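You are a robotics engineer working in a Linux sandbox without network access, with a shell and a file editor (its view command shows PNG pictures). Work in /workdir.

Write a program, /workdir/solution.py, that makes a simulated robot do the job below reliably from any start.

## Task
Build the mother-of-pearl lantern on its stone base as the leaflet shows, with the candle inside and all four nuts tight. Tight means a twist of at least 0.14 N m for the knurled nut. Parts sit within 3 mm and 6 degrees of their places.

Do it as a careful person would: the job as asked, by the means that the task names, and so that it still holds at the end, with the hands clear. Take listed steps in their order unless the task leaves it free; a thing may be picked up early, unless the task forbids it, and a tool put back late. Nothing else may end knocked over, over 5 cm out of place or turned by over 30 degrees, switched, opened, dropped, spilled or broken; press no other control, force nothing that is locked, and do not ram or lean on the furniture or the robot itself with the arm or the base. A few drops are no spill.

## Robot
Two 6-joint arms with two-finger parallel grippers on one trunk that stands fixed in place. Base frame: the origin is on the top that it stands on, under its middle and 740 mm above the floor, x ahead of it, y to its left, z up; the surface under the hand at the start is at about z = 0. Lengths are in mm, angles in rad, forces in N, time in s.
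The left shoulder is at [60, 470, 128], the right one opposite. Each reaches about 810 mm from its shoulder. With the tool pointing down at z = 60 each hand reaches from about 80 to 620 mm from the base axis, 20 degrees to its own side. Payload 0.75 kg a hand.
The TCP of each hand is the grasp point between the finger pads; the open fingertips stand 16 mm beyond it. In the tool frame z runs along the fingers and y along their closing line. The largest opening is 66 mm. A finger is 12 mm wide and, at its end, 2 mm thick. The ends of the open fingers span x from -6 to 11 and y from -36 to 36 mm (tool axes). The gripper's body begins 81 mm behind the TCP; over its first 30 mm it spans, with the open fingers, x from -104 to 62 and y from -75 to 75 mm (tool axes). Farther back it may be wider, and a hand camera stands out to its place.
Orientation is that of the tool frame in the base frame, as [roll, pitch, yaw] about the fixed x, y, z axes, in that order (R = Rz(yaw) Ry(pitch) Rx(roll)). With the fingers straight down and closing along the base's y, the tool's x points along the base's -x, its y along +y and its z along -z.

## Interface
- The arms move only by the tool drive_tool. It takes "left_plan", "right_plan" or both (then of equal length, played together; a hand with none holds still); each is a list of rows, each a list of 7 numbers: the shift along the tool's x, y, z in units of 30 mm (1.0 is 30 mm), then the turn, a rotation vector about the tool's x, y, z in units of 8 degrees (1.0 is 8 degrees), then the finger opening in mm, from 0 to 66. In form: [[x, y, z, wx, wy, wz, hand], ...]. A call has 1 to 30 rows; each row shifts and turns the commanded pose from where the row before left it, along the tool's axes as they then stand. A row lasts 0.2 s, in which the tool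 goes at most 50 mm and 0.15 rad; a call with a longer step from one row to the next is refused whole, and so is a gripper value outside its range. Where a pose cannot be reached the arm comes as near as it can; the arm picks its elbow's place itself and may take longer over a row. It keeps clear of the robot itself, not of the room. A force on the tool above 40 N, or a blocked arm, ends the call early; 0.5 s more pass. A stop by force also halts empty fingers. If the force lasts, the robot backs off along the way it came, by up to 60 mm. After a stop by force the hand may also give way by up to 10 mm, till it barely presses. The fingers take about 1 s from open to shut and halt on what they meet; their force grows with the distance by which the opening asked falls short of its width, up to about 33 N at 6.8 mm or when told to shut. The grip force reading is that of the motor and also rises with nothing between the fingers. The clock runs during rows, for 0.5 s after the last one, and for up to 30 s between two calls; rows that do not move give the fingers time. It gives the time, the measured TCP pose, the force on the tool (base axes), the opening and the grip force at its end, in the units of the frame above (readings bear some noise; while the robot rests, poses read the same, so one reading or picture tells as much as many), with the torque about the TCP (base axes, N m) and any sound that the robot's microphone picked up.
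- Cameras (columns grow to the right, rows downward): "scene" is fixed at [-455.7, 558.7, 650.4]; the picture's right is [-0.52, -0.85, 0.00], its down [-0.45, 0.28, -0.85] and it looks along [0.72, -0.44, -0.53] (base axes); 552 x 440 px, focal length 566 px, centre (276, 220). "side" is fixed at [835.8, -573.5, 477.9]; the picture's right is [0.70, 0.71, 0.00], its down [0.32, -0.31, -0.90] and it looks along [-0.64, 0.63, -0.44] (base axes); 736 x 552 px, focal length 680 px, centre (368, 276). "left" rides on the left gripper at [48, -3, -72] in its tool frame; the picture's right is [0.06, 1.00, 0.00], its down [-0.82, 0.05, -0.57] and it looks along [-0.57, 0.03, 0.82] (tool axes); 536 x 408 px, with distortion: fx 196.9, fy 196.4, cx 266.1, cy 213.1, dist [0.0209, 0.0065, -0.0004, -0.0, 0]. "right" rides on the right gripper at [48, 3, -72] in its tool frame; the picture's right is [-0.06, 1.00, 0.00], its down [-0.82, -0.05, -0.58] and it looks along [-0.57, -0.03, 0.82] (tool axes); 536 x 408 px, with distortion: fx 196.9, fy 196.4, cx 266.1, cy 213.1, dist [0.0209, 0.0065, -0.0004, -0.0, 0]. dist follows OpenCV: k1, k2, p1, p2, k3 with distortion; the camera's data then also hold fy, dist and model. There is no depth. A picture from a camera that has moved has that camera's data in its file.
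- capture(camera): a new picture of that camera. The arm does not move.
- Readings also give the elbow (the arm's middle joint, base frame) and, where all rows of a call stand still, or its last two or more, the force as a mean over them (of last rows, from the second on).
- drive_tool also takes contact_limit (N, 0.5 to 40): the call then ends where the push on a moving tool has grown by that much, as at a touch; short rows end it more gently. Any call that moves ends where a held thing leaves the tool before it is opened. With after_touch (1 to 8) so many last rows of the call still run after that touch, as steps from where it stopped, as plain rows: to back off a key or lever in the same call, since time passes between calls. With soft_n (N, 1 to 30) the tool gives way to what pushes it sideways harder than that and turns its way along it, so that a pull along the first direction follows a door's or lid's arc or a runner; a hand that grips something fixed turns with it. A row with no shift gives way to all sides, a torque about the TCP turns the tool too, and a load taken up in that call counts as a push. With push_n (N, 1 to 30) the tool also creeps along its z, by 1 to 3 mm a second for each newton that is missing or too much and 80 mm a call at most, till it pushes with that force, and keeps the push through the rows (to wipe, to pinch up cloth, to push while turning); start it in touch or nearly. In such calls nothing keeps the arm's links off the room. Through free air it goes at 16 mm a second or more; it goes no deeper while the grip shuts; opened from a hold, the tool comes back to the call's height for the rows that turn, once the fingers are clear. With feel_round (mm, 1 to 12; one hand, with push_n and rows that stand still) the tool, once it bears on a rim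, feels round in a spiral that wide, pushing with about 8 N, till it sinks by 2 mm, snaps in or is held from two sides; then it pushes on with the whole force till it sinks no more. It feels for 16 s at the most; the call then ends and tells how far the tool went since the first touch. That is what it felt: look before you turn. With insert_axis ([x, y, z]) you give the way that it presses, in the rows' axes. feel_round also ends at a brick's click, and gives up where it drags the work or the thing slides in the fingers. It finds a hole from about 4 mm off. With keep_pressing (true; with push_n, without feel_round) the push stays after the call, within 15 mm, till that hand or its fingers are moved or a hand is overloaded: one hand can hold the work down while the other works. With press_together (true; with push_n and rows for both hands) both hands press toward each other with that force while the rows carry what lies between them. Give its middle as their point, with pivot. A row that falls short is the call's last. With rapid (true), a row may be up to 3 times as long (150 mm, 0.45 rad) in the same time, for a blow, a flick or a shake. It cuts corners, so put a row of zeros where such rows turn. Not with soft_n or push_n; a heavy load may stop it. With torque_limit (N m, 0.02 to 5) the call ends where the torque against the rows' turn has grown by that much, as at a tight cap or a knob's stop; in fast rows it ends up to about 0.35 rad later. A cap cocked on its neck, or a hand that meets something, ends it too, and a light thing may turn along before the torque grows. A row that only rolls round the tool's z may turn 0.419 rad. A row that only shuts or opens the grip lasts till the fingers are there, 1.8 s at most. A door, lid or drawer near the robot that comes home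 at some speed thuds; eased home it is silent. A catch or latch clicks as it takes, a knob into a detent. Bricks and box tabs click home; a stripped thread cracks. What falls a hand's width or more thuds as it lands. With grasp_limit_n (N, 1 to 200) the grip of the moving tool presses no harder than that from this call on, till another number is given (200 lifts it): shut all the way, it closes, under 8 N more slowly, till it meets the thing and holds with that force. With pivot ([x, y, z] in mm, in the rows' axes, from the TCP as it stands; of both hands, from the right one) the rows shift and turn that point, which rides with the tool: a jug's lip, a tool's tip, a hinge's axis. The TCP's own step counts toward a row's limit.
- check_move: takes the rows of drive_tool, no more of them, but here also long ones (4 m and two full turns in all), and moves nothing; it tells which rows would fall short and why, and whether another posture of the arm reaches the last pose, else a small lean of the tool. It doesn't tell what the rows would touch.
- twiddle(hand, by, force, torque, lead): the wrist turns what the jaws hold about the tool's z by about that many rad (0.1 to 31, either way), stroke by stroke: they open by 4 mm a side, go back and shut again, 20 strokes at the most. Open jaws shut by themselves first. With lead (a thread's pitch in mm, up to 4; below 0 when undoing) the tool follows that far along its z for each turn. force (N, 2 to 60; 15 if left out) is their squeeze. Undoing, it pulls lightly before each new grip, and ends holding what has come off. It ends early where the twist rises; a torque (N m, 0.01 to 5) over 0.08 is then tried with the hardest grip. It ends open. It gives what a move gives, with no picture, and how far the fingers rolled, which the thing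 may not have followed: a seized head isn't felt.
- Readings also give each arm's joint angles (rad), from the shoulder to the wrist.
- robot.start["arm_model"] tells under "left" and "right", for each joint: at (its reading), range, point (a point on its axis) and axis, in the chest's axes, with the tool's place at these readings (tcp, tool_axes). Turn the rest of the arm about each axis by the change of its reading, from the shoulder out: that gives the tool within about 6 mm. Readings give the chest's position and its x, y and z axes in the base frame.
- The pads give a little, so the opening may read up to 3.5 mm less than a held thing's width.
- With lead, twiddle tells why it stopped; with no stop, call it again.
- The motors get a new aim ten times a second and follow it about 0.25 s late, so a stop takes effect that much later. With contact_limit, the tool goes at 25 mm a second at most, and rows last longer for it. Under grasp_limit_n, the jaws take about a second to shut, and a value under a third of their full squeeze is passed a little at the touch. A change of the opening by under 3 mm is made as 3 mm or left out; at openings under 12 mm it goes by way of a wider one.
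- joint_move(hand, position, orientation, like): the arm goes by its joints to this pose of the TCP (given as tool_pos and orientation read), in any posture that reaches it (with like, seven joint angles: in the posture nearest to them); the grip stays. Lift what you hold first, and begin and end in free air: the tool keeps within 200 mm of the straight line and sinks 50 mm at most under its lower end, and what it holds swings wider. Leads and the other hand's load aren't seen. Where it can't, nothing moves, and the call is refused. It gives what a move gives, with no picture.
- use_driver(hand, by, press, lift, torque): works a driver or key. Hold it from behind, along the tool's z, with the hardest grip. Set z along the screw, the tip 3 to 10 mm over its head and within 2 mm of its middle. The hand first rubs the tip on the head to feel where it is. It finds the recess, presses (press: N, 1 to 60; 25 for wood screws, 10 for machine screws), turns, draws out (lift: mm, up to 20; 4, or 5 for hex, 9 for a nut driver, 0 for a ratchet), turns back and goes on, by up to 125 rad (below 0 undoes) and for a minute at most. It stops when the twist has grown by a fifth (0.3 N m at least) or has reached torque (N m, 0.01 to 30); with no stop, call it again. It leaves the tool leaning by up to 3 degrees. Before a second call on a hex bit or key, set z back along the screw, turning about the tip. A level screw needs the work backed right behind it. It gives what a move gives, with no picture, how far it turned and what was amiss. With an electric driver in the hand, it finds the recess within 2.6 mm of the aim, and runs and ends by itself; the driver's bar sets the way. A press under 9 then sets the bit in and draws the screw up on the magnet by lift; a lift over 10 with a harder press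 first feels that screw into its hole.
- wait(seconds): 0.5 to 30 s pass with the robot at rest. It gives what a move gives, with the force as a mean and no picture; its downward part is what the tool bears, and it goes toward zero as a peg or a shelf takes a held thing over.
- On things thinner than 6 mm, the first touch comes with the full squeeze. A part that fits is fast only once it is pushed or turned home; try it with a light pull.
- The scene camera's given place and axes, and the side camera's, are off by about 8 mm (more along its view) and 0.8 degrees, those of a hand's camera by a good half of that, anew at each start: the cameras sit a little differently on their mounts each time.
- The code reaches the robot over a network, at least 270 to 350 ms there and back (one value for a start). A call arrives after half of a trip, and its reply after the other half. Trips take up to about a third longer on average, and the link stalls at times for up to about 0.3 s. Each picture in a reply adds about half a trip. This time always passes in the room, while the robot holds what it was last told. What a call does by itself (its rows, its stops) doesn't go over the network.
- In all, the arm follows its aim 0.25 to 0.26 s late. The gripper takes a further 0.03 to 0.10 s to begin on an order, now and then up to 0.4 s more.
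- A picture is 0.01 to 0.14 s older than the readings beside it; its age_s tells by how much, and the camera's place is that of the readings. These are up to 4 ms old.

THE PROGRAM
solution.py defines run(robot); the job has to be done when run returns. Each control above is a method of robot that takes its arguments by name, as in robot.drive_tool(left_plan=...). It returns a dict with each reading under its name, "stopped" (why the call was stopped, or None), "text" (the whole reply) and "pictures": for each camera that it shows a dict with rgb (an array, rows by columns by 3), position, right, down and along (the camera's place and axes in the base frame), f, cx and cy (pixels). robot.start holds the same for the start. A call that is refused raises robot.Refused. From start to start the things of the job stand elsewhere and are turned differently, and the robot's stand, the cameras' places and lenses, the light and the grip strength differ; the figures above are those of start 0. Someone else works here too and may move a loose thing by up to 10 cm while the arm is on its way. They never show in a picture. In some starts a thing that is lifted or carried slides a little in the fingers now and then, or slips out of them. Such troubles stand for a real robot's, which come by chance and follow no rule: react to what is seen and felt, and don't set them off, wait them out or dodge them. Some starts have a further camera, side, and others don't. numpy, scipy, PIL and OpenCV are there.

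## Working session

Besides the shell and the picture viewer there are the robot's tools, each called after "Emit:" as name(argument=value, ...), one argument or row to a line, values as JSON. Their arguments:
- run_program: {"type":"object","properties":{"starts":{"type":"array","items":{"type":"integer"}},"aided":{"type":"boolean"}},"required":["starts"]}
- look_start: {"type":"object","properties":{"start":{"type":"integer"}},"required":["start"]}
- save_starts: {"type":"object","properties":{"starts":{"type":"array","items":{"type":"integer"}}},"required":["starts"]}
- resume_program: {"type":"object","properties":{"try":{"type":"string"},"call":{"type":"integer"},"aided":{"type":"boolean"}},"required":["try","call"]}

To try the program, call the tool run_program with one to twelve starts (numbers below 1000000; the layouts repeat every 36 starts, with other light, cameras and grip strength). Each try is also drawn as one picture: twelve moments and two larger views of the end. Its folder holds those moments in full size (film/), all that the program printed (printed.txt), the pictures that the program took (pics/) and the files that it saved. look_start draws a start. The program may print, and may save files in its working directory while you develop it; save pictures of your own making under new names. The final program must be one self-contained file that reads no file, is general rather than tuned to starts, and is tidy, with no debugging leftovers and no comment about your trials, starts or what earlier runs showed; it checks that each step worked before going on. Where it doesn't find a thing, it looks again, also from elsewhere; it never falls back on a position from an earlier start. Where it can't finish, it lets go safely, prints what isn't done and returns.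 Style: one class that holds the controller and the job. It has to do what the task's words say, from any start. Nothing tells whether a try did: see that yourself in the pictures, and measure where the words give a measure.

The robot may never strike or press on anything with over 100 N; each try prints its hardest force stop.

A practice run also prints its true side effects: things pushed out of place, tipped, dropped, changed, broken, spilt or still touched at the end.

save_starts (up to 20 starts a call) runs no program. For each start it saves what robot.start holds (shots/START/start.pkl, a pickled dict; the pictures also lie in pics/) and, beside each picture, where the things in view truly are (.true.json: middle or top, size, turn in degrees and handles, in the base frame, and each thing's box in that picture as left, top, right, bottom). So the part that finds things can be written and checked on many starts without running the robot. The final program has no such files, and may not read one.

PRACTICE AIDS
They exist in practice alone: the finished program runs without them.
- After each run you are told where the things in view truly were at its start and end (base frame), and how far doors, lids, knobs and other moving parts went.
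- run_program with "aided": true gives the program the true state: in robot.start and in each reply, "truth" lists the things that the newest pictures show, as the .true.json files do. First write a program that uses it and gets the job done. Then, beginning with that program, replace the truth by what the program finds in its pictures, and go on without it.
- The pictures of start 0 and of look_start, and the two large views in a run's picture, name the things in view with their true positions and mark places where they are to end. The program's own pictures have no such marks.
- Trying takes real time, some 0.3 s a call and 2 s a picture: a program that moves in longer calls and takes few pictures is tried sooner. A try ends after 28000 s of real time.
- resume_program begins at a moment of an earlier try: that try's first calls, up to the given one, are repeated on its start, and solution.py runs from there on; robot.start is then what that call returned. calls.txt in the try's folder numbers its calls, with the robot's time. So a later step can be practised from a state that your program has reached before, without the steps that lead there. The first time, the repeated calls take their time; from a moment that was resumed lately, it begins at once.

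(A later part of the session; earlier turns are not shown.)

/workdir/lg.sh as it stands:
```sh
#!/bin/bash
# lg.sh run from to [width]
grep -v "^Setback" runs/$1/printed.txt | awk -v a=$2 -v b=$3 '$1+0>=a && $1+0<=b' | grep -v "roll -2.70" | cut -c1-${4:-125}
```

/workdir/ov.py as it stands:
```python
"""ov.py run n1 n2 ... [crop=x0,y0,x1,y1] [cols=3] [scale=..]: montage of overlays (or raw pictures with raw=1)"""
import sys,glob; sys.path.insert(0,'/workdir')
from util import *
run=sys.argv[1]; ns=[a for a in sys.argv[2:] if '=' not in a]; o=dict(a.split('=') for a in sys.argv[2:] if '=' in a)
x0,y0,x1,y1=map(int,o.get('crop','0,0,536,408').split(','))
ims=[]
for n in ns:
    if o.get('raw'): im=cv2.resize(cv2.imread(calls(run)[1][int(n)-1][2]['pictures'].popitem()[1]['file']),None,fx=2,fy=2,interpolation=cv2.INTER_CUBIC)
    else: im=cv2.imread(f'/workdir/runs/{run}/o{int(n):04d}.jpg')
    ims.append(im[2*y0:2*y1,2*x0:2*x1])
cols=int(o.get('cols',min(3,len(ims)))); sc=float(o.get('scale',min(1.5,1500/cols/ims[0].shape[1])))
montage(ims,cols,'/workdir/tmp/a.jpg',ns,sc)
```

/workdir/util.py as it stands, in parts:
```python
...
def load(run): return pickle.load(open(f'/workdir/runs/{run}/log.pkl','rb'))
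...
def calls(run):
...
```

View /workdir/tmp/a.jpg

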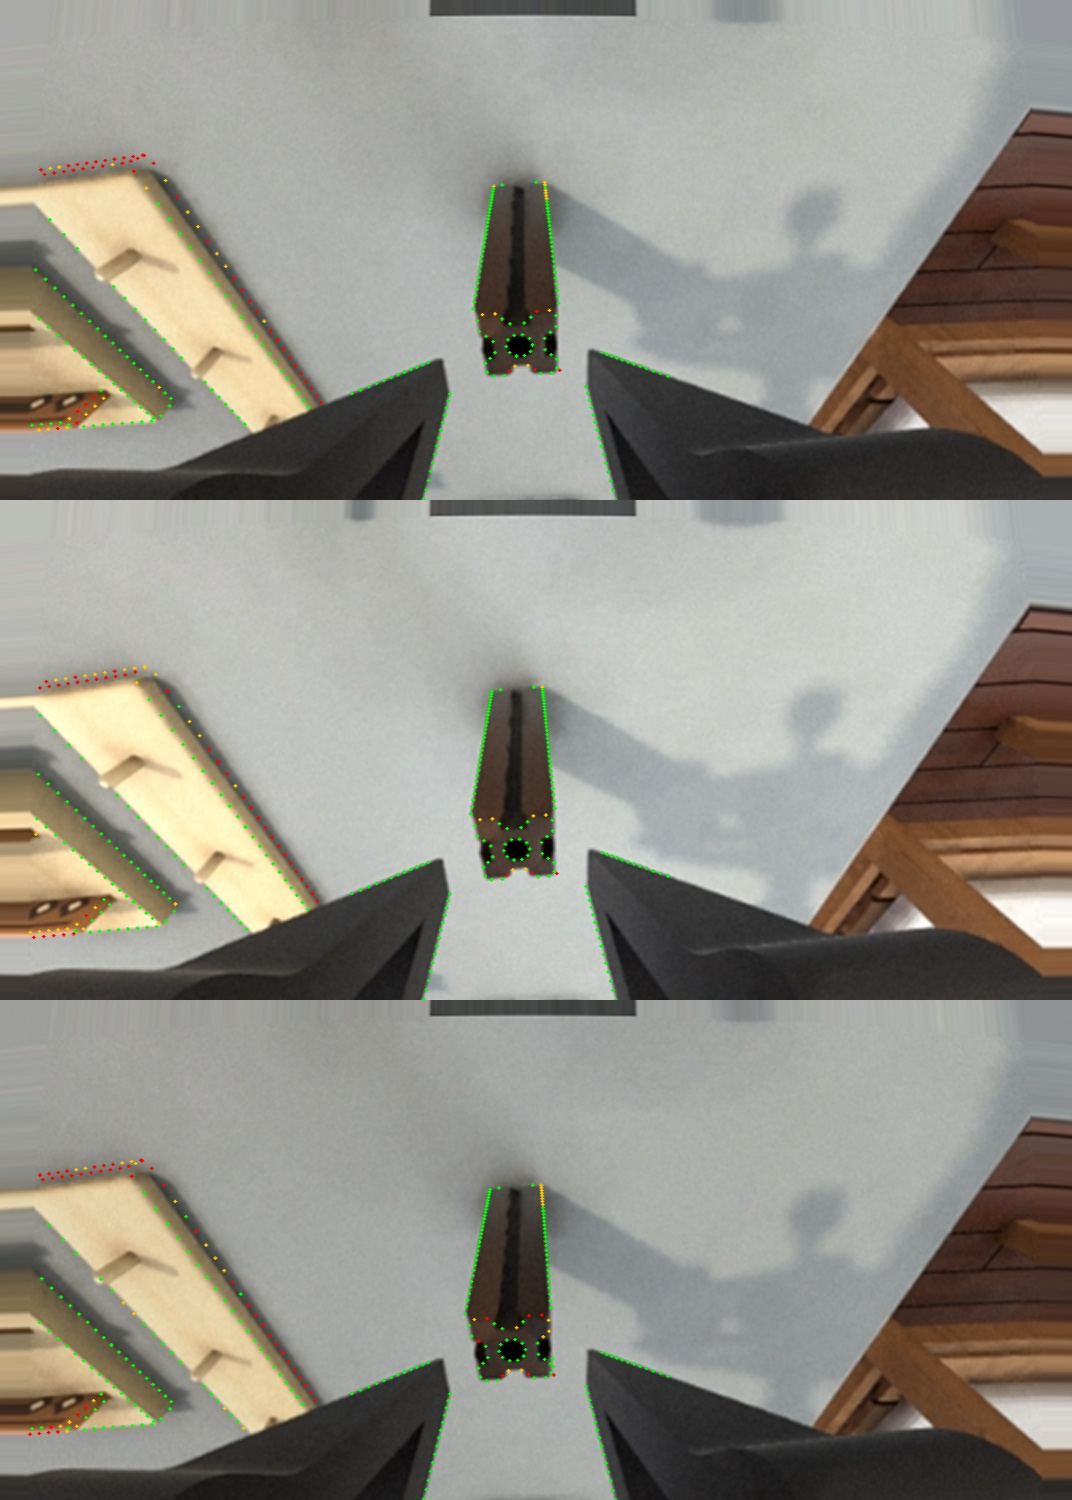

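```bash
cd /workdir; ./lg.sh 035_start256 50 100 190; echo; ./lg.sh 035_start257 632 670 190 | grep -v "  roll"; echo; ./lg.sh 035_start243 920 1000 170 | grep -v "  roll"
```

```text
  54 discover base 1 [ 342. -100.    0.] [0. 0. 1.] rank 0 [0.58, 0.57, 0.49, 0.56, 0.56, 0.71, 0.6, 0.56, 0.6, 0.71, 0.69]
  54 discover leaflet 1 [454.  -0.   0.] [0. 0. 1.] rank 0 [0.63, 0.63, 0.71, 0.68, 0.64, 0.59, 0.7, 0.62, 0.64, 0.55, 0.6]
  54 discover post rack 1 [277. 154.   0.] [0. 0. 1.] rank 0 [0.75, 0.69, 0.59, 0.74, 0.67, 0.72, 0.42, 0.78, 0.62]
  54 discover panel rack 1 [380. 151.   0.] [0. 0. 1.] rank 0 [0.72, 0.57, 0.59, 0.58, 0.68, 0.67, 0.64, 0.63, 0.65, 0.73, 0.69]
  54 discover pane rack 1 [ 329. -342.    0.] [0. 0. 1.] rank 0 [0.79, 0.77, 0.72, 0.81, 0.85, 0.9, 0.72, 0.87]
  54 discover frame 1 [ 376. -523.   14.] [0. 0. 1.] rank 0 [0.7, 0.73, 0.41, 0.72, 0.7, 0.82, 0.72, 0.57]
  54 discover cowl 1 [180. 329.   0.] [0. 0. 1.] rank 0 [0.77, 0.85, 0.81, 0.69, 0.72, 0.78]
  54 discover candle 1 [ 82. 117.   0.] [0. 0. 1.] rank 0 [0.68, 0.75, 0.77, 0.66, 0.72, 0.69, 0.69]
  54 discover cup 1 [498. 284.   0.] [0. 0. 1.] rank 0 [0.85, 0.67, 0.73, 0.62, 0.3, 0.68, 0.52, 0.63, 0.66, 0.61]
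  54 discover nut 1 [ 212. -235.    0.] [0. 0. 1.] rank 0 [1.27, 0.89, 1.12, 1.02, 1.1, 0.98]
  54 discover nut 2 [ 263. -522.    0.] [0. 0. 1.] rank 0 [1.05, 0.84, 0.91, 1.21]
  54 discover nut 3 [ 197. -367.    0.] [0. 0. 1.] rank 0 [1.12, 1.11, 1.12, 1.18]
  54 discover nut 4 [170. -17.   0.] [0. 0. 1.] rank 0 [1.08, 1.08, 1.05, 1.18, 1.24, 1.17, 1.2, 1.2]
  54 TAKE nut 3 right tilt 0 [ 197. -367.    0.] seat None q [ 0.65 -0.22  2.59  0.01  0.99  1.48] cost 1.8 drop 0
  56 STOP out of reach [ 202. -367.   66.]
  58 TROUBLE the right arm was stopped: out of reach
  58 TAKE nut 3 right tilt -12 [ 197. -367.    0.] seat None q [ 0.5  -0.19  2.58  0.16  1.02  0.45] cost 0.1 drop 0
  61 confirm 0.010090738900686238 0.010090738900686238
  61 TROUBLE the nut is not where it was
  70 discover nut 3 [ 265. -309.    0.] [0. 0. 1.] rank 0 [1.09, 0.99, 1.05]
  79 discover nut 3 [ 264. -309.    0.] [0. 0. 1.] rank 0 [0.9, 1.03, 1.03]
  79 TAKE nut 3 right tilt 0 [ 264. -309.    0.] seat None q [ 0.65 -0.05  2.39  0.03  0.86  0.94] cost 0.1 drop 0
  82 confirm 0.8860528353073581 0.8860528353073581
  84 take miss [ 0.5  1.1 -0.3] [ 0. -0. -0.] share 0.69
  85 gripped 20.5 of 22.0 25.1
  87 held (-0.4 -0.1 -0.6 | 0.0 0.5 0.0) share 0.60
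  87 LEAVE nut 3 right tilt 0 [100. -20.   0.] seat None q [1.47 0.47 1.61 0.02 1.12 1.24] cost 0.2 drop 0
  92   to 5.0: (-0.9 -0.4 4.0 | -0.3 -0.6 0.1) share 0.56 (0.0 -0.0 -0.2 | -0.0 0.8 0.0)
  94   to -1.5: (-0.1 -0.3 -1.0 | -0.3 -1.2 0.1) share 0.54 (0.3 -0.1 -0.7 | -0.1 1.4 0.0)
  97 left (-1.3 0.0 0.0 | 0.0 0.0 0.0) share 0.88
  97 TAKE cup 1 left tilt -5 [498. 283.   0.] seat None q [-0.37  0.54  1.48 -0.09  1.18 -1.31] cost 0.2 drop 0

 632   to -2.0: (-0.6 -1.0 0.9 | -0.1 0.1 -0.0) share 0.62 (-0.1 0.1 0.2 | 0.2 -0.1 0.1)
 635 left (-0.6 -0.9 0.5 | 0.1 0.1 -0.0) share 0.68
 635 TAKE nut 4 left tilt 0 [100. -79.   0.] seat None q [-1.52  0.81  1.    0.05  1.3   0.02] cost 0.0 drop 0
 641 confirm 0.8372628415881623 0.8372628415881623
 643 take miss [ 1.1  1.6 -1.2] [-0.1  0.2 -0.3] share 0.96
 645 take miss [ 0.  -1.7  1.4] [0.3 0.  0.5] share 0.89
 647 take miss [-0.9 -0.2 -5.8] [-0.2 -0.4  0. ] share 0.95
 647 TROUBLE the left hand does not get to the nut
 648 TAKE nut 4 right tilt 0 [ 99. -80.   0.] seat None q [ 1.46  0.31  1.87  0.02  0.95 -0.02] cost 0.0 drop 0
 654 confirm 0.9114230272331059 0.9114230272331059
 656 take miss [0.6 0.3 0.3] [ 0.1  0.1 -0.2] share 0.75
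 657 gripped 20.8 of 22.0 27.0
 659 held (-1.1 0.1 -1.0 | 0.1 -1.1 -0.0) share 0.69
 659 LEAVE nut 4 right tilt -1 [285. -45. 145.] seat 0 q [ 1.08  0.45  1.14  0.02  1.57 -0.15] cost 0.8 drop 0
 664   to 13.5: (-0.6 0.6 13.1 | 0.1 0.5 -0.3) share 0.57 (-0.0 0.0 0.1 | -0.1 -0.3 0.0)
 666   to 4.0: (0.2 0.1 6.3 | -0.0 -0.1 0.0) share 0.61 (-0.1 0.0 0.1 | -0.1 0.2 0.0)
 670   pulled (-0.3 0.0 4.6 | -0.9 -1.1 -87.6)

 920 left (1.0 -0.2 0.0 | 0.0 0.0 -0.0) share 1.02
 920 TAKE nut 1 left tilt 0 [180.   1.   0.] seat None q [-1.33  0.57  1.45  0.04  1.15 -0.04] cost 0.0 drop 0
 927 confirm 0.8973252803847982 0.8973252803847982
 929 take miss [-0.4  0.   2.1] [-0.   0.5  0.3] share 1.12
 931 take miss [ 0.1  0.1 -0.1] [ 0.  -0.1 -0.3] share 1.11
 932 gripped 20.4 of 22.0 33.4
 934 held (-0.2 0.1 0.1 | 0.0 0.2 -0.0) share 0.94
 934 LEAVE nut 1 left tilt 0 [381.  31. 145.] seat 2 q [-0.95  0.7   0.72  0.04  1.71 -0.07] cost 3.2 drop 0
 940   to 13.5: (1.9 0.0 14.9 | -0.0 0.5 0.2) share 0.66 (-0.1 -0.0 0.2 | -0.0 -0.5 0.0)
 942   to 13.5: (1.1 0.0 9.0 | 0.3 -0.7 -0.1) share 0.67 (-0.0 -0.0 0.0 | -0.0 0.0 0.0)
 944   to 13.5: (-0.2 -0.1 8.2 | 0.2 2.8 -0.1) share 0.73 (0.4 0.0 -0.5 | 0.0 -3.5 -0.0)
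 944 TROUBLE the nut has slid in the fingers
 945 LEAVE nut 1 left tilt 4 [381.  32. 145.] seat 2 q [-0.96  0.65  0.8   0.05  1.64 -0.07] cost 0.5 drop 0
 950   to 13.5: (20.3 13.1 1.3 | 2.2 22.4 1.0) share 0.61 (3.2 -0.1 3.1 | -0.0 -27.3 0.4)
 950 TROUBLE the nut has slid in the fingers
 951 LEAVE nut 1 left tilt 35 [160. -40.   0.] seat None q [-1.27  0.45  1.81 -0.72  0.49  1.17] cost 0.4 drop 0
 955 TROUBLE the nut has slid in the fingers
 955 LEAVE nut 1 left tilt 54 [120.  40.   0.] seat None q [-1.07  0.44  2.07 -1.31  0.95  2.32] cost 1.2 drop 0
 960   to 5.0: (1.0 -0.5 2.9 | -0.1 -1.8 -0.5) share 0.85 (-0.0 0.0 -0.2 | 0.1 1.9 -0.1)
 962   to -1.5: (1.8 2.0 1.4 | 0.5 -1.4 -0.1) share 0.89 (-0.2 0.1 0.4 | 0.2 0.7 -0.1)
 965 left (1.8 1.2 0.0 | 0.0 0.0 0.0) share 1.06
 965 TAKE nut 1 left tilt 0 [120.  38.   0.] seat None q [-1.45  0.43  1.69  0.04  1.05  0.11] cost 0.0 drop 0
 968 confirm 1.0185523123090299 1.0185523123090299
 970 take miss [-1.2 -1.6  1.8] [ 0.2  0.  -0.1] share 1.07
 972 take miss [ 1.  -0.5  0.6] [-0.1  0.6  0.4] share 1.08
 973 gripped 20.6 of 22.0 32.4
 974 STOP stopped in row 6 (left hand): the held thing left the tool; the commanded pose is now the measured one [121.  35.  54.]
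 976 TROUBLE the nut slipped out of the fingers
 985 discover nut 1 [119.  35.   0.] [0. 0. 1.] rank 0 [1.18, 1.13, 1.02]
 994 discover nut 1 [119.  35.   0.] [0. 0. 1.] rank 0 [0.98, 1.04, 1.11]
 994 TAKE nut 1 left tilt 0 [119.  35.   0.] seat None q [-1.45  0.43  1.68  0.04  1.05  0.11] cost 0.0 drop 0
 997 confirm 0.9615736522371895 0.9615736522371895
 999 take miss [-0.6  1.   0.1] [-0.1  0.1  0.2] share 1.06
1000 gripped 20.6 of 22.0 33.4
```

```bash
cd /workdir; ls runs/035_start243/o09[3-5]*.jpg | sed 's/.*o0//; s/.jpg//' | tr '\n' ' '; python - <<'E'
import sys; sys.path.insert(0,'/workdir')
from util import *
import numpy as np
st,cs=calls('035_start243')
for n in range(934,956):
    c=cs[n-1]; r=c[2]
    if isinstance(r,dict) and 'left_tool_pos' in r and c[0]!='capture': print(n,c[0],len(c[1].get('left_plan',[])),r['left_tool_pos'],r['left_ft_force'],r['left_opening'],np.round(r['left_joint angles'],3).tolist(),r['stopped'] and r['stopped'][:60])
E
python ov.py 035_start243 938 940 942 944 948 950 crop=100,20,440,300 cols=3
```

```text
931 934 938 940 942 944 948 950 955 958 935 joint_move 0 [181.4, 4.1, 62.6] [0.0, -0.4, -7.4] 20.4 [1.332, 0.518, 0.0, 1.381, -0.042, 1.258, 0.044] None
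936 drive_tool 30 [284.4, 152.8, 248.9] [-1.8, 0.8, -9.9] 20.4 [0.976, 0.094, 0.0, 1.386, -0.042, 1.649, 2.567] None
937 drive_tool 12 [380.4, 38.2, 183.1] [-7.4, 10.1, -1.6] 20.4 [0.948, 0.754, 0.0, 0.559, -0.042, 1.834, 2.698] None
939 drive_tool 2 [377.5, 37.8, 180.1] [20.3, -27.1, 9.6] 20.4 [0.953, 0.719, 0.0, 0.632, -0.044, 1.785, 2.7] None
941 drive_tool 2 [377.6, 36.3, 174.6] [-14.3, 19.9, -8.6] 20.4 [0.956, 0.75, 0.0, 0.593, -0.049, 1.812, 2.697] None
943 drive_tool 2 [377.2, 36.1, 174.4] [7.8, -10.6, 7.9] 20.4 [0.956, 0.75, 0.0, 0.595, -0.049, 1.81, 2.698] None
945 drive_tool 4 [376.4, 36.5, 186.2] [-16.2, 25.0, -10.9] 20.4 [0.956, 0.784, 0.0, 0.492, -0.047, 1.887, 2.698] None
946 joint_move 0 [377.0, 35.9, 186.0] [-12.6, 16.8, -6.4] 20.4 [0.956, 0.791, 0.0, 0.48, -0.047, 1.894, 2.698] None
947 drive_tool 7 [365.1, 50.7, 167.5] [8.8, -9.9, 20.2] 20.4 [0.969, 0.899, 0.0, 0.351, -0.08, 2.082, 2.695] None
949 drive_tool 5 [361.9, 56.4, 164.7] [7.9, -12.7, 13.1] 20.4 [0.976, 0.918, 0.0, 0.328, -0.108, 2.129, 2.688] None
951 drive_tool 8 [351.5, 72.8, 159.8] [11.3, -17.3, 0.2] 20.6 [0.974, 0.904, 0.0, 0.401, -0.112, 2.192, 2.677] None
952 joint_move 0 [351.2, 72.9, 160.2] [10.8, -15.0, -0.2] 20.6 [0.974, 0.902, 0.0, 0.401, -0.112, 2.192, 2.677] None
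953 drive_tool 30 [188.4, 93.3, 128.5] [8.1, -14.6, 0.8] 20.6 [1.108, 0.11, 0.0, 1.799, 0.293, 1.148, 0.89] None
954 drive_tool 27 [150.3, -30.5, 49.4] [-6.4, 15.2, -0.2] 20.6 [1.269, 0.379, 0.0, 1.785, 0.611, 0.572, -1.058] None
```

View /workdir/tmp/a.jpg

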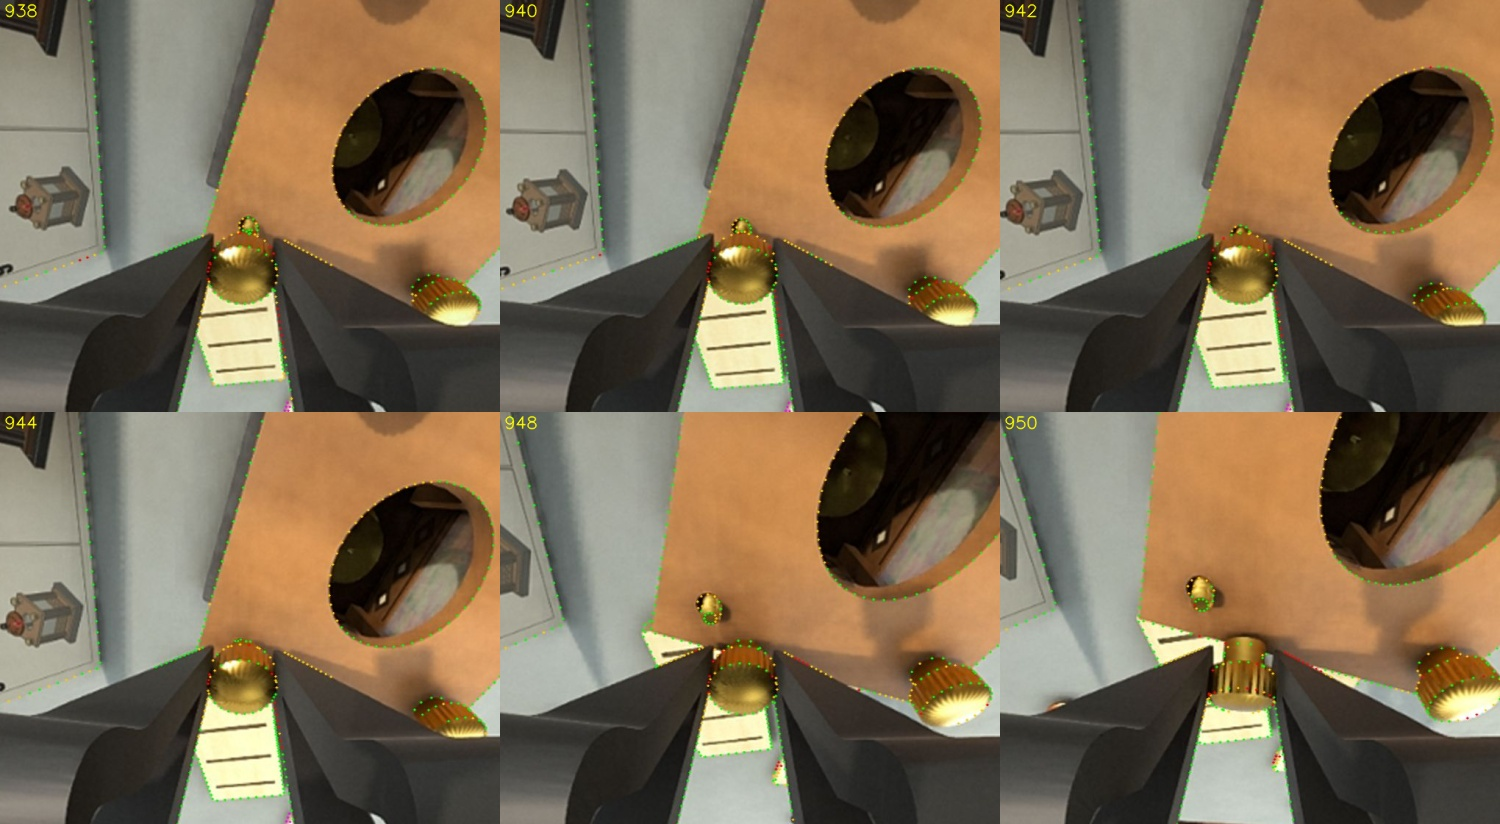

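```bash
cd /workdir; python - <<'E'
import sys,pickle; sys.path.insert(0,'/workdir')
from lab import *
M=pickle.load(open('/workdir/runs/035_start243/moves.pkl','rb'))
np.set_printoptions(precision=3)
for m in M:
    if 934<=m['n']<=954:
        print(m['n'],'goal',m['path'][-1],'aim',m['aim'],'end',m['end'],m['way'])
        if m['n']==947: print(m['path'])
st,cs=calls('035_start243')
print(cs[945][1], cs[945][2]['text'][:400]); print(np.array(cs[946][1]['left_plan'])); print(cs[946][2]['text'][:500])
# how often is the aim near straight, and how far does the end lie from the goal then
import glob
for f in sorted(glob.glob('/workdir/runs/03[35]_*/moves.pkl')+glob.glob('/workdir/runs/02[689]_*/moves.pkl')):
    for m in pickle.load(open(f,'rb')):
        e=m['end']-m['path'][-1]
        if abs(e[1:3]).max()>0.1: print(f[14:26],m['n'],m['side'],m['held'],'goal',m['path'][-1][1:3],'aim',m['aim'][1:3],'end',m['end'][1:3])
E
```

```text
937 goal [-0.954  0.75   0.547  0.043  1.835 -2.7  ] aim [-0.951  0.748  0.546  0.042  1.835 -2.7  ] end [-0.948  0.754  0.559  0.042  1.834 -2.698] [ 1.  1.  1. -1. -1. -1.]
939 goal [-0.956  0.726  0.622  0.043  1.788 -2.702] aim [-0.957  0.677  0.618  0.047  1.789 -2.702] end [-0.953  0.719  0.632  0.044  1.785 -2.7  ] [-1. -1.  1.  1. -1. -1.]
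941 goal [-0.958  0.746  0.595  0.047  1.81  -2.702] aim [-0.96   0.746  0.574  0.05   1.817 -2.696] end [-0.956  0.75   0.593  0.049  1.812 -2.697] [-1.  1. -1.  1.  1.  1.]
943 goal [-0.958  0.743  0.598  0.046  1.808 -2.703] aim [-0.96   0.745  0.574  0.045  1.818 -2.704] end [-0.956  0.75   0.595  0.049  1.81  -2.698] [-1.  1. -1. -1.  1. -1.]
945 goal [-0.957  0.772  0.505  0.049  1.878 -2.701] aim [-0.959  0.775  0.479  0.048  1.89  -2.701] end [-0.956  0.784  0.492  0.047  1.887 -2.698] [-1.  1. -1. -1.  1. -1.]
947 goal [-0.967  0.932  0.207  0.077  2.093 -2.695] aim [-0.969  0.935  0.317  0.08   2.105 -2.689] end [-0.969  0.899  0.351  0.08   2.082 -2.695] [-1.  1. -1.  1.  1.  1.]
[[-0.958  0.787  0.47   0.052  1.919 -2.698]
 [-0.961  0.779  0.45   0.061  1.969 -2.698]
 [-0.967  0.795  0.384  0.075  2.052 -2.698]
 [-0.967  0.85   0.313  0.076  2.068 -2.697]
 [-0.967  0.877  0.278  0.076  2.077 -2.696]
 [-0.967  0.904  0.242  0.076  2.085 -2.695]
 [-0.967  0.932  0.207  0.077  2.093 -2.695]]
949 goal [-0.976  0.956  0.207  0.108  2.122 -2.69 ] aim [-0.977  0.909  0.317  0.11   2.127 -2.683] end [-0.976  0.918  0.328  0.108  2.129 -2.688] [-1. -1. -1.  1. -1.  1.]
951 goal [-0.976  0.94   0.206  0.112  2.231 -2.682] aim [-0.978  0.894  0.317  0.115  2.246 -2.675] end [-0.974  0.904  0.401  0.112  2.192 -2.677] [-1. -1. -1.  1.  1.  1.]
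954 goal [-1.267  0.372  1.782 -0.592  0.577  1.027] aim [-1.268  0.38   1.752 -0.59   0.59   1.027] end [-1.269  0.379  1.785 -0.611  0.572  1.058] [-1.  1. -1.  1.  1. -1.]
{'hand': 'left', 'position': [376.15323830688385, 35.42901790986436, 193.88863569773815], 'orientation': [-3.1012270379790206, 0.021965207166011913, -1.383949171688965], 'like': [0.958880768121363, 0.7754461697139635, 0.0, 0.4792903787769212, -0.04826741341326581, 1.8898634300967831, 2.7010065609915284]} time_s: 1948.6
left_tool_pos: [377.0, 35.9, 186.0]
left_orientation: [-3.11, 0.038, -1.384]
left_ft_force: [-12.6, 16.8, -6.4]
left_torque: [-0.13, -0.21, 0.0]
left_opening: 20.4
left_finger_force: 33.1
left_joint angles: [0.956, 0.791, 0.0, 0.48, -0.047, 1.894, 2.698]
left_elbow: [206.9, 261.2, 297.0]
right_tool_pos: [278.5, -470.5, 281.9]
right_orientation: [3.138, -0.108, 3.107]
right_ft_force:
[[-0.258  0.047 -0.937  0.117  0.169 -0.014  0.   ]
 [-0.269  0.117 -0.322 -0.018 -0.169 -0.012  0.   ]
 [-0.137  0.12   0.513 -0.169 -0.573 -0.004  0.   ]
 [ 0.19  -0.039  0.562 -0.085 -0.196  0.054  0.   ]
 [ 0.063  0.007  0.46  -0.102 -0.232  0.017  0.   ]
 [ 0.066  0.006  0.458 -0.102 -0.232  0.017  0.   ]
 [ 0.07   0.004  0.455 -0.102 -0.232  0.017  0.   ]]
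time_s: 1950.9
left_tool_pos: [365.1, 50.7, 167.5]
left_orientation: [3.13, 0.204, -1.384]
left_ft_force: [8.8, -9.9, 20.2]
left_torque: [-0.05, -0.12, -0.05]
left_opening: 20.4
left_finger_force: 33.1
left_joint angles: [0.969, 0.899, 0.0, 0.351, -0.08, 2.082, 2.695]
left_elbow: [214.0, 246.0, 268.0]
right_tool_pos: [278.5, -470.5, 281.9]
right_orientation: [3.138, -0.108, 3.107]
right_ft_force: [-0.5, 0.5, -0.5]
right_torque: [-0.03, 0.02, -0.04]
right_opening: 50.6
right_finger_force: 0.0
rig
028_start194 351 left panel goal [0.972 0.186] aim [0.955 0.317] end [0.949 0.297]
028_start194 354 left panel goal [0.958 0.186] aim [0.898 0.317] end [0.935 0.291]
029_start226 247 right None goal [0.793 0.191] aim [0.731 0.317] end [0.789 0.302]
033_start235 394 left None goal [0.962 0.189] aim [0.953 0.317] end [0.953 0.346]
033_start235 397 left None goal [0.96 0.19] aim [0.903 0.317] end [0.949 0.332]
035_start243 947 left nut goal [0.932 0.207] aim [0.935 0.317] end [0.899 0.351]
035_start243 949 left nut goal [0.956 0.207] aim [0.909 0.317] end [0.918 0.328]
035_start243 951 left nut goal [0.94  0.206] aim [0.894 0.317] end [0.904 0.401]
```

```bash
cd /workdir; ./lg.sh 033_start235 370 402 170; echo; ./lg.sh 029_start226 228 252 170; echo; ./lg.sh 028_start194 335 375 170
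```

```text
 374 watch share 0.63 [ 0.94  0.24 -0.26]
 377   to 104.2: (1.7 -0.4 104.0 | 0.1 -0.8 0.0) share 0.64 (0.2 0.1 0.5 | 0.2 0.8 -0.1)
 380   to 104.2: (-0.8 -0.2 104.4 | 0.2 0.3 -0.1) share 0.68 (-0.0 0.0 -0.2 | 0.0 -0.4 -0.0)
 383   to 94.2: (0.4 -1.0 97.4 | 0.2 0.6 -0.3) share 0.55 (-0.2 0.1 0.2 | 0.1 -0.9 -0.1)
 386   wiggle 94.2: (-0.7 1.2 94.2 | 0.2 1.2 -0.2) share 0.57 (-0.2 0.1 -0.2 | 0.1 -1.1 -0.1)
 389   to 82.2: (-0.2 0.5 82.8 | 0.1 0.2 -0.1) share 0.50 (-0.7 0.2 0.1 | 0.0 -0.1 -0.2)
 392   to 34.0: (-1.4 -0.1 34.9 | 0.1 1.5 -0.0) share 0.39 (-0.4 0.2 0.9 | -0.0 -1.3 -0.2)
 395 left (0.0 0.5 0.3 | -0.1 -0.0 -0.1) share 0.52
 396 left (0.0 0.5 -2.8 | -0.2 0.0 0.0) share 0.33
 397 TAKE panel 3 left tilt 36 [388. 158.   5.] seat None q [-1.    0.37  1.82  0.82  0.83 -1.67] cost 0.5 drop 0

 229   to 130.5: (-1.6 -0.6 132.4 | -0.5 -0.2 0.1) share 0.58 (-0.1 -0.1 0.0 | -0.1 0.2 0.1)
 231   to 127.5: (3.7 -3.7 122.2 | -0.1 0.1 -0.5) share 0.60 (0.1 0.0 -0.0 | 0.0 -0.2 -0.1)
 233   to 127.5: (0.3 -0.5 131.5 | -0.4 -0.4 -0.1) share 0.63 (-0.0 -0.0 0.0 | -0.0 0.0 -0.0)
 235   to 117.5: (-1.3 -1.1 122.3 | -0.6 -0.2 0.0) share 0.62 (-0.0 -0.0 0.1 | -0.0 -0.1 -0.0)
 237   wiggle 117.5: (-0.6 -0.1 119.6 | -0.4 -0.3 -0.1) share 0.61 (-0.1 -0.0 0.0 | -0.1 0.3 0.0)
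 239   to 105.5: (-0.0 -0.1 106.7 | -0.4 -0.7 0.1) share 0.59 (-0.0 -0.0 -0.0 | -0.2 0.4 0.0)
 242   to -2.0: (-0.7 -0.5 -0.4 | 0.0 0.6 0.1) share 0.50 (0.0 -0.0 0.1 | 0.0 -0.6 -0.0)
 246 left (0.2 -0.4 0.5 | 0.1 0.2 0.1) share 0.47
 247 TAKE panel 4 left tilt -6 [379. 335.   5.] seat None q [-0.4   0.19  1.97 -0.01  1.04 -0.29] cost 0.0 drop 0
 252 confirm 0.42279006114993334 0.970156735045708

 337 confirm 0.5545550682766159 0.9300840765750487
 339 take miss [-0.5  0.1 -1.5] [ 0.5  0.2 -0.5] share 0.64
 340 gripped 2.9 of 4.0 33.2
 342 held (0.2 -0.0 1.1 | -0.0 0.0 -0.1) share 0.64
 342 LEAVE panel 3 left tilt 24 [287. -98.  76.] seat None q [-1.17  0.76  0.82 -0.15  1.15  0.46] cost 2.1 drop 0
 353   to 64.2: (-15.8 -4.2 49.7 | -1.5 20.6 -0.6) share 0.50 (5.0 -0.0 0.8 | 0.1 -16.7 -0.0)
 353 TROUBLE the panel has slid in the fingers
 354 LEAVE panel 3 left tilt 39 [331. -53.  36.] seat 0 q [-1.3   0.79  0.99  0.72  1.2  -1.48] cost 13.4 drop 48
 367   to 104.2: (-0.2 -0.5 104.9 | -0.3 -0.1 0.6) share 0.75 (0.2 0.1 0.1 | 0.2 0.3 -0.2)
 370   to 94.2: (0.3 -1.2 100.7 | -0.5 -0.1 0.0) share 0.75 (0.8 0.1 0.1 | 0.2 0.2 -0.3)
 373   wiggle 94.2: (0.3 -0.4 100.1 | -0.3 0.0 -0.0) share 0.78 (1.1 0.1 0.4 | 0.3 0.1 -0.4)
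```

```bash
cd /workdir && ls && wc -l src/* && diff -rq src tmp/src_034 && echo same
```

```text
boot.py
boot2.py
boot3.py
carve.py
core.py
dev.py
exp.py
geo0.py
kin0.py
kin1.py
lab.py
lg.sh
lib0.py
mk.py
mkres.py
mv.py
ov.py
pics
runs
shots
show.py
solution.py
src
start0
sub.py
tmp
util.py
vis0.py
   149 src/a_geometry.py
   327 src/b_shapes.py
   222 src/c_pictures.py
   224 src/d_filter.py
   210 src/e_seeing.py
   211 src/f_motion.py
   193 src/g_planning.py
   369 src/h_handling.py
  1905 total
same
```

```bash
cd /workdir && cat src/h_handling.py
```

```text
    # ---- handling

    def confirm(self, part):
        """Checks by the last picture that a part, or what it stands in, is where it was."""
        thing = part.parent or part
        if max(thing.share or 0, part.share or 0) < (0.6 if part.kind == "nut" else 0.3):
            self.lose(part if thing is self.base else thing)
            raise Trouble(f"the {thing.kind} is not where it was")

    def confirm_base(self):
        """Checks by the last picture, if that shows its place, that the stone base is where it was."""
        if self.base.group_share is not None and self.base.group_share < 0.2:
            self.lose(self.base)
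            raise Trouble("the base is not where it was")

    def withdraw(self, arm, height):
        """Lifts the hand straight up to a height."""
        self.glide(arm, shift(z=max(height - self.pose(arm)[2, 3], 0)) @ self.pose(arm), 7)

    def take(self, hold):
        """Grips a part and lifts it clear."""
        arm, part, grasp = hold.arm, hold.station.part, hold.grasp

        def tool(rise=0.0):
            return shift(z=rise) @ self.pose(part) @ hold.like @ grasp.tool

        part.tried.append((arm.side, tool()))
        self.call_on(arm)
        self.travel(arm, tool(hold.station.rise), grasp.opening)
        self.look(arm)
        self.note("confirm", part.share, (part.parent or part).share)  # DEV
        self.confirm(part)
        arm.clear_above = tool(hold.station.rise)[2, 3]
        if part.parent is self.base:
            self.glide(arm, tool(hold.station.rise - 15))
            self.look(arm)
        for tries in range(3):
            self.glide(arm, tool(), again=tries > 0)
            self.look(arm)
            miss = step_of(inv(tool()) @ self.pose(arm))
            self.note("take miss", miss[:3].round(1), (miss[3:] / DEG).round(1), "share %.2f" % (part.share or 0))  # DEV
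            if (abs(miss[:3]) < [1.8, 1.3, 1.8]).all():
                break
        if abs(miss[:3]).max() > 5:
            raise Trouble(f"the {arm.side} hand does not get to the {part.kind}")
        self.set_grip(arm, 0)
        self.note("gripped %.1f of %.1f" % (arm.opening, grasp.width), self.reading[arm.side + "_finger_force"])  # DEV
        if not -2.5 < arm.opening - grasp.width < 1.5:
            self.set_grip(arm, grasp.opening)
            self.lose(part)
            raise Trouble(f"the fingers did not get the {part.kind}")
        arm.held, part.width, part.seat = part, arm.opening, None
        part.handled += 1
        held = self.pose(arm) @ motion(-miss * [1, 0, 1, 0, 1, 0]) @ inv(grasp.tool)
        self.locate(part, arm, held, [1, 0.4, 1, 0.7, 1.5, 0.7], self.pose(arm))
        self.withdraw(arm, arm.clear_above)
        self.look(arm)
        self.note("held", self.show(part.local @ grasp.tool), "share %.2f" % (part.share or 0))  # DEV

    def leave(self, hold):
        """Brings the held part to its place and lets go of it."""
        arm, station, part = hold.arm, hold.station, hold.arm.held
        if part.kind == "nut" and station.seat is not None:
            self.wind_back(hold)
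        above = shift(z=station.rise) @ self.place_of(station) @ hold.like @ inv(part.local)
        self.call_on(arm)
        self.travel(arm, above)
        arm.clear_above = above[2, 3]
        self.look(arm)
        eyes = [arm]
        if station.parent is self.base:
            self.confirm_base()
        if part.kind in PLATES and (station.parent is self.base or station.parent and self.setbacks):
            eyes += self.watch(arm, station.rise)
        self.lower(hold, eyes)
        arm.held, part.regrip, released = None, False, self.pose(part)
        self.set_grip(arm, min(part.width + (10 if station.gate else 30), 66))
        self.note_at(part, station, self.place_of(station) @ hold.like, 1.5)
        self.withdraw(arm, arm.clear_above)
        shares = []
        for eye in eyes:
            self.look(eye, dragged=part.slack)
            shares.append(part.share or 0)
            self.note("left", self.show(inv(self.place_of(station) @ hold.like) @ self.pose(part)), "share %.2f" % (part.share or 0))  # DEV
        height = (self.pose(part) - self.place_of(station))[2, 3]
        if max(shares) < 0.28:
            self.lose(part)
            part.last = released
            raise Trouble(f"the {part.kind} is not where it was left")
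        if height > 3 and not part.slack:
            part.seat = None
            raise Trouble(f"the {part.kind} is stuck {height:.0f} mm above its place")
        if height < 0 and station.parent:
            part.local = shift(z=-height) @ part.local

    def lower(self, hold, eyes):
        """Lines the held part up over its place and lowers it, wiggling it through the opening where it catches."""
        arm, station = hold.arm, hold.station
        part, gate, grip = arm.held, station.gate, arm.held.local

        def goal():
            return self.place_of(station) @ hold.like

        def miss():
            """How far each corner of the part's foot is from its place."""
            corners = carry(goal(), part.form.corners)
            foot = corners[:, 2] < corners[:, 2].min() + 0.5
            return (carry(self.pose(part), part.form.corners) - corners)[foot]

        def sink(height, wiggle=0.0, **options):
            """Gives how high the part's foot then is."""
            tool = shift(z=height) @ goal() @ inv(grip)
            if wiggle:
                self.wiggle(arm, tool, wiggle, 1.5 * DEG)
            else:
                self.glide(arm, tool, **options)
            for eye in eyes:
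                self.look(eye)
            self.note("  wiggle" if wiggle else "  to", "%.1f:" % height, self.show(inv(goal()) @ self.pose(part)), "share %.2f" % (part.share or 0), self.show(grip @ inv(part.local)))  # DEV
            return miss()[:, 2].max()

        def enter(depth, limit, wiggle):
            return sink(depth, stride=4, learn=False) < limit or sink(depth, wiggle) < limit

        def check_grip():
            slide = step_of(inv(part.local @ hold.grasp.tool)) * [1, 1, 1, 60, 60, 60]
            if norm(slide) > (8 if part.kind == "pane" else 4):
                raise Trouble(f"the {part.kind} has slid in the fingers")

        end = hold.drop or -2
        for attempt in range(3):
            check_grip()
            for tries, enough in enumerate((1.2, 1.2, 1.6, 2.0, 2.4)):
                grip = part.local
                sink(gate + 5, again=tries > 0)
                check_grip()
                if norm(miss()[:, :2].mean(0)) < enough or not gate:
                    break
            if not gate:
                sink(-1.5, stride=3, learn=False)
                return
            if part.kind == "nut":
                enter(gate - 4.5, gate - 0.7, 1.5 + attempt / 2)
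                if self.catch_thread(arm, station, grip):
                    return
            else:
                steps = [(gate - 5, gate - 2, 2.5 + attempt), (gate - 17, gate - 12, 2)]
                steps = [step for step in steps if step[0] > end + 4]
                limit = end + 5
                if part.kind in PLATES:
                    limit = max(end + 12, gate / 2 - 3) if len(steps) > 1 else end + 6
                if all(enter(*step) for step in steps + [(end, limit, 1.5 if steps else 2.5 + attempt)]):
                    return
            sink(gate + 8)
        part.regrip = True
        raise Trouble(f"the {part.kind} does not go in")

    def put_down(self, arm):
        """Lowers the held part to a free spot of the table just as it hangs, and lets go."""
        part = arm.held
        low = carry(self.pose(part), part.form.corners)[:, 2].min()
        start, world = shift(z=-low) @ self.pose(arm), self.obstacles(part)
        hand, outward = self.hand(arm, [part.width + 20], part), chain(arm.side, arm.joints)[1][:3, 0]
        turns = np.arange(0, 90, 6) * DEG * -np.sign(arm.joints[0])
        for reach, turn in itertools.product((0, -60, -120, -180, 60), turns):
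            tool = shift(*SHOULDERS[arm.side]) @ spin(2, turn) @ shift(*reach * outward - SHOULDERS[arm.side]) @ start
            if room_to_limits(self.joints_to(arm, tool)).min() > 0 and clearance(hand, tool, world, 20) >= 20:
                self.travel(arm, shift(z=40) @ tool)
                arm.clear_above = self.pose(arm)[2, 3] + 40
                self.glide(arm, tool, 4, learn=False)
                self.set_grip(arm, min(part.width + 20, 66))
                arm.held = None
                self.lose(part)
                return self.clear_hands()
        raise Trouble(f"there is no room to set the {part.kind} down")

    # ---- screwing

    def wind_back(self, hold):
        """Turns a hold about the nut's axis to where the wrist begins a stroke."""
        wrist = self.joints_to(hold.arm, self.place_of(hold.station) @ hold.like @ hold.grasp.tool)[5]
        hold.like = hold.like @ spin(2, wrist + STROKE)

    def roll(self, arm, wrist, stride=0.2, **limits):
        """Turns the wrist alone to an angle; gives whether that was stopped."""
        count = int(abs(wrist - arm.aim[5]) / stride) + 1
        rows = [[0.0] * 5 + [float((wrist - arm.aim[5]) / count / ROW_UNITS[5]), arm.grip]] * count
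        arm.aim = np.r_[arm.aim[:5], wrist]
        stopped = any(self.order("drive_tool", arm, **{arm.side + "_plan": rows[first:first + 30]}, **limits)
                      for first in range(0, count, 30))
        self.note("  roll %.2f -> %.3f" % (wrist, arm.joints[5]), arm.opening, self.reading[arm.side + "_ft_force"], "twist %.2f" % self.twist(arm), "STOP" * stopped)  # DEV
        if stopped:
            self.take_over(arm, arm.joints)
        self.check_hold(arm)
        return stopped

    def twist(self, arm):
        """The torque that opposes screwing in."""
        return -chain(arm.side, arm.joints)[6][:3, 2] @ self.reading[arm.side + "_torque"]

    def catch_thread(self, arm, seat, grip):
        """Gives the nut on its rod a first stroke and tries it with a light pull; turns back if it is not fast."""
        self.roll(arm, STROKE, torque_limit=0.15)
        try:
            self.glide(arm, shift(z=7) @ self.pose(arm), 3, learn=False)
        except Trouble:
            if not arm.held:
                raise
        self.look(arm, dragged=True)
        self.relax(arm)
        self.note("  pulled", self.show(inv(self.place_of(seat)) @ self.pose(arm) @ grip))  # DEV
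        offset = (self.pose(arm) @ grip - self.place_of(seat))[:3, 3]
        if offset[2] < THREAD + 3 and norm(offset[:2]) < 4.5:
            return True
        self.roll(arm, -STROKE)
        return False

    def firm_up(self, arm):
        """Turns the wrist on in small steps, till the twist is ample or the pads slip; gives the highest twist."""
        twists, highest = [], 0.0
        while len(twists) < 20 and arm.aim[5] < JOINT_HIGH[5] and highest < AMPLE_TWIST:
            self.roll(arm, arm.aim[5] + 0.025)
            twists.append(self.twist(arm))
            highest = max(highest, sum(twists[-4:]) / 4)
        return highest

    def screw_down(self, nut):
        """Turns a nut down its rod, stroke by stroke, until the twist is ample or as high as the pads can bring it."""
        stations = [station for station in self.free_seats(nut, self.obstacles(nut)) if station.seat == nut.seat]
        holds = [hold for station in stations for hold in self.holds_at(station)]
        if not holds:
            raise Trouble("no hand gets at a nut on its rod")
        hold = min(holds, key=lambda hold: hold.cost)
        self.wind_back(hold)
        arm, seat = hold.arm, hold.station.local

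        def height():
            return nut.local[2, 3] - seat[2, 3]

        def tool(rise=0.0):
            knurl = self.pose(self.base) @ shift(*nut.local[:3, 3]) @ shift(z=KNURL + rise)
            return knurl @ hold.like @ shift(z=-KNURL) @ hold.grasp.tool @ shift(OUTWARD, 0, -0.5)

        self.call_on(arm)
        self.travel(arm, tool(25), hold.grasp.opening)
        arm.clear_above = tool(25)[2, 3]
        self.look(arm)
        self.confirm_base()
        firm_strokes = 0
        for _ in range(16):
            for tries, enough in enumerate((0.9, 0.9, 0.9, 1.2, 1.5, 2.0)):
                miss = step_of(inv(tool()) @ self.pose(arm))
                self.note("  nut at %.1f" % height(), "share %.2f" % (nut.share or 0), miss[:3].round(1), "base", self.show(self.base.local))  # DEV
                if (abs(miss[:3]) < [enough, 2 * enough, 3.2]).all():
                    break
                self.glide(arm, tool(), 5, again=tries > 0)
                self.look(arm)
            self.relax(arm)
            self.set_grip(arm, 0)
            if abs(arm.opening - nut.width) > 2.5:
                self.set_grip(arm, hold.grasp.opening)
                raise Trouble("the fingers did not get the nut on its rod")
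            twist = self.roll(arm, STROKE, 0.2 if height() > 1.6 else 0.07, torque_limit=0.12) and self.firm_up(arm)
            sunk = max(height() - PITCH * (arm.joints[5] + STROKE) / (2 * np.pi), 0)
            self.set_grip(arm, hold.grasp.opening)
            self.locate(nut, self.base, self.pose(self.base) @ seat @ shift(z=sunk), [0.3, 0.3, 0.5, 0.5, 0.5, 0])
            self.roll(arm, -STROKE)
            self.look(arm, dragged=True)
            self.confirm_base()
            firm_strokes += twist > LEAST_TWIST
            if (twist > AMPLE_TWIST or firm_strokes >= 3) and height() < 2.5:
                nut.slack = False
                self.note("  tight at %.1f, twist %.3f" % (height(), twist), "base", self.show(self.base.local))  # DEV
                return self.withdraw(arm, arm.clear_above)
        raise Trouble("a nut does not come tight")

    # ---- the job

    def start(self):
        """Finds all things and marks the small parts that have to be moved aside before the lantern bars the way."""
        for arm in self.arms.values():
            self.take_over(arm, raised(arm.side, arm.joints, max(280 - self.pose(arm)[2, 3], 5)))
        self.survey()
        for _ in range(2):
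            if len(self.known()) < len(self.bodies):
                self.survey(again=True)
        self.stands = [Record(kind="stand", form=STAND, parent=None, local=shift(z=-14) @ frame.local)
                       for frame in self.all("frame") if frame.local is not None]
        self.make_room()

    def make_room(self):
        for part in self.all("nut") + self.all("cowl"):
            if part.local is not None and self.base.local is not None:
                holds = self.holds_at(self.station(part, None, part.local, self.crowded(part)))
                part.regrip = all(hold.cost > 1.5 for hold in holds)

    def undone(self):
        return [part for kind in PARTS for part in self.all(kind) if part.seat is None or part.slack]

    def pending(self):
        """The parts that the next step is about."""
        undone = self.undone()
        urgent = [part for part in undone if part.regrip or part.slack or part.rank]
        return urgent[:1] or [part for part in undone if part.kind == undone[0].kind]

    def clear_hands(self):
        """Lifts a hand that was left among the things."""
        for arm in self.arms.values():
            height, arm.clear_above = arm.clear_above, 0.0
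            if height > self.pose(arm)[2, 3] + 6:
                self.withdraw(arm, height)

    def advance(self, loose):
        """Takes the next step with some loose parts of one kind."""
        self.clear_hands()
        if self.base.local is None:
            return self.find_again(self.base)
        for arm in self.arms.values():
            if arm.held:
                move = self.next_leave(arm)
                if move: self.describe(move.leave)  # DEV
                return self.leave(move.leave) if move else self.put_down(arm)
        if loose[0].slack:
            return self.screw_down(loose[0])
        lost = [part for part in loose if not self.is_known(part)]
        if lost:
            return self.find_again(lost[0].parent or lost[0])
        move = self.next_take(loose)
        if not move:
            raise Trouble(f"no hand can bring a {loose[0].kind} to its place")
        self.describe(move.take)  # DEV
        return self.take(move.take)

    def build(self):
        """Works through the leaflet's steps for as long as that gets it on."""
        fewest, patience = len(self.undone()), PATIENCE
        while self.undone() and patience > 0:
            self.checkpoint(None)  # DEV
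            try:
                self.advance(self.pending())
                patience -= 1
            except Trouble as trouble:
                self.note("TROUBLE", trouble)  # DEV
                print(f"Setback: {trouble}.")
                patience, self.setbacks = patience - 3, self.setbacks + 1
            if len(self.undone()) < fewest:
                fewest, patience, self.setbacks = len(self.undone()), PATIENCE, 0

    def finish(self):
        """Sets down what is still held, parks the hands and tells what is not done."""
        for arm in self.arms.values():
            for step in (self.clear_hands, lambda: arm.held and self.put_down(arm), lambda: self.park(arm)):
                try:
                    step()
                except Trouble as trouble:
                    print(f"Setback: {trouble}.")
        undone = [part.kind + " (not tight)" * part.slack for part in self.undone()]
        print("Not in place: " + ", ".join(undone) + "." if undone else "The lantern is built and its nuts are tight.")


def run(robot):
    """Does the whole job."""
    builder = LanternBuilder(robot)
    try:
        builder.start()
        builder.build()
    finally:
        builder.finish()
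```

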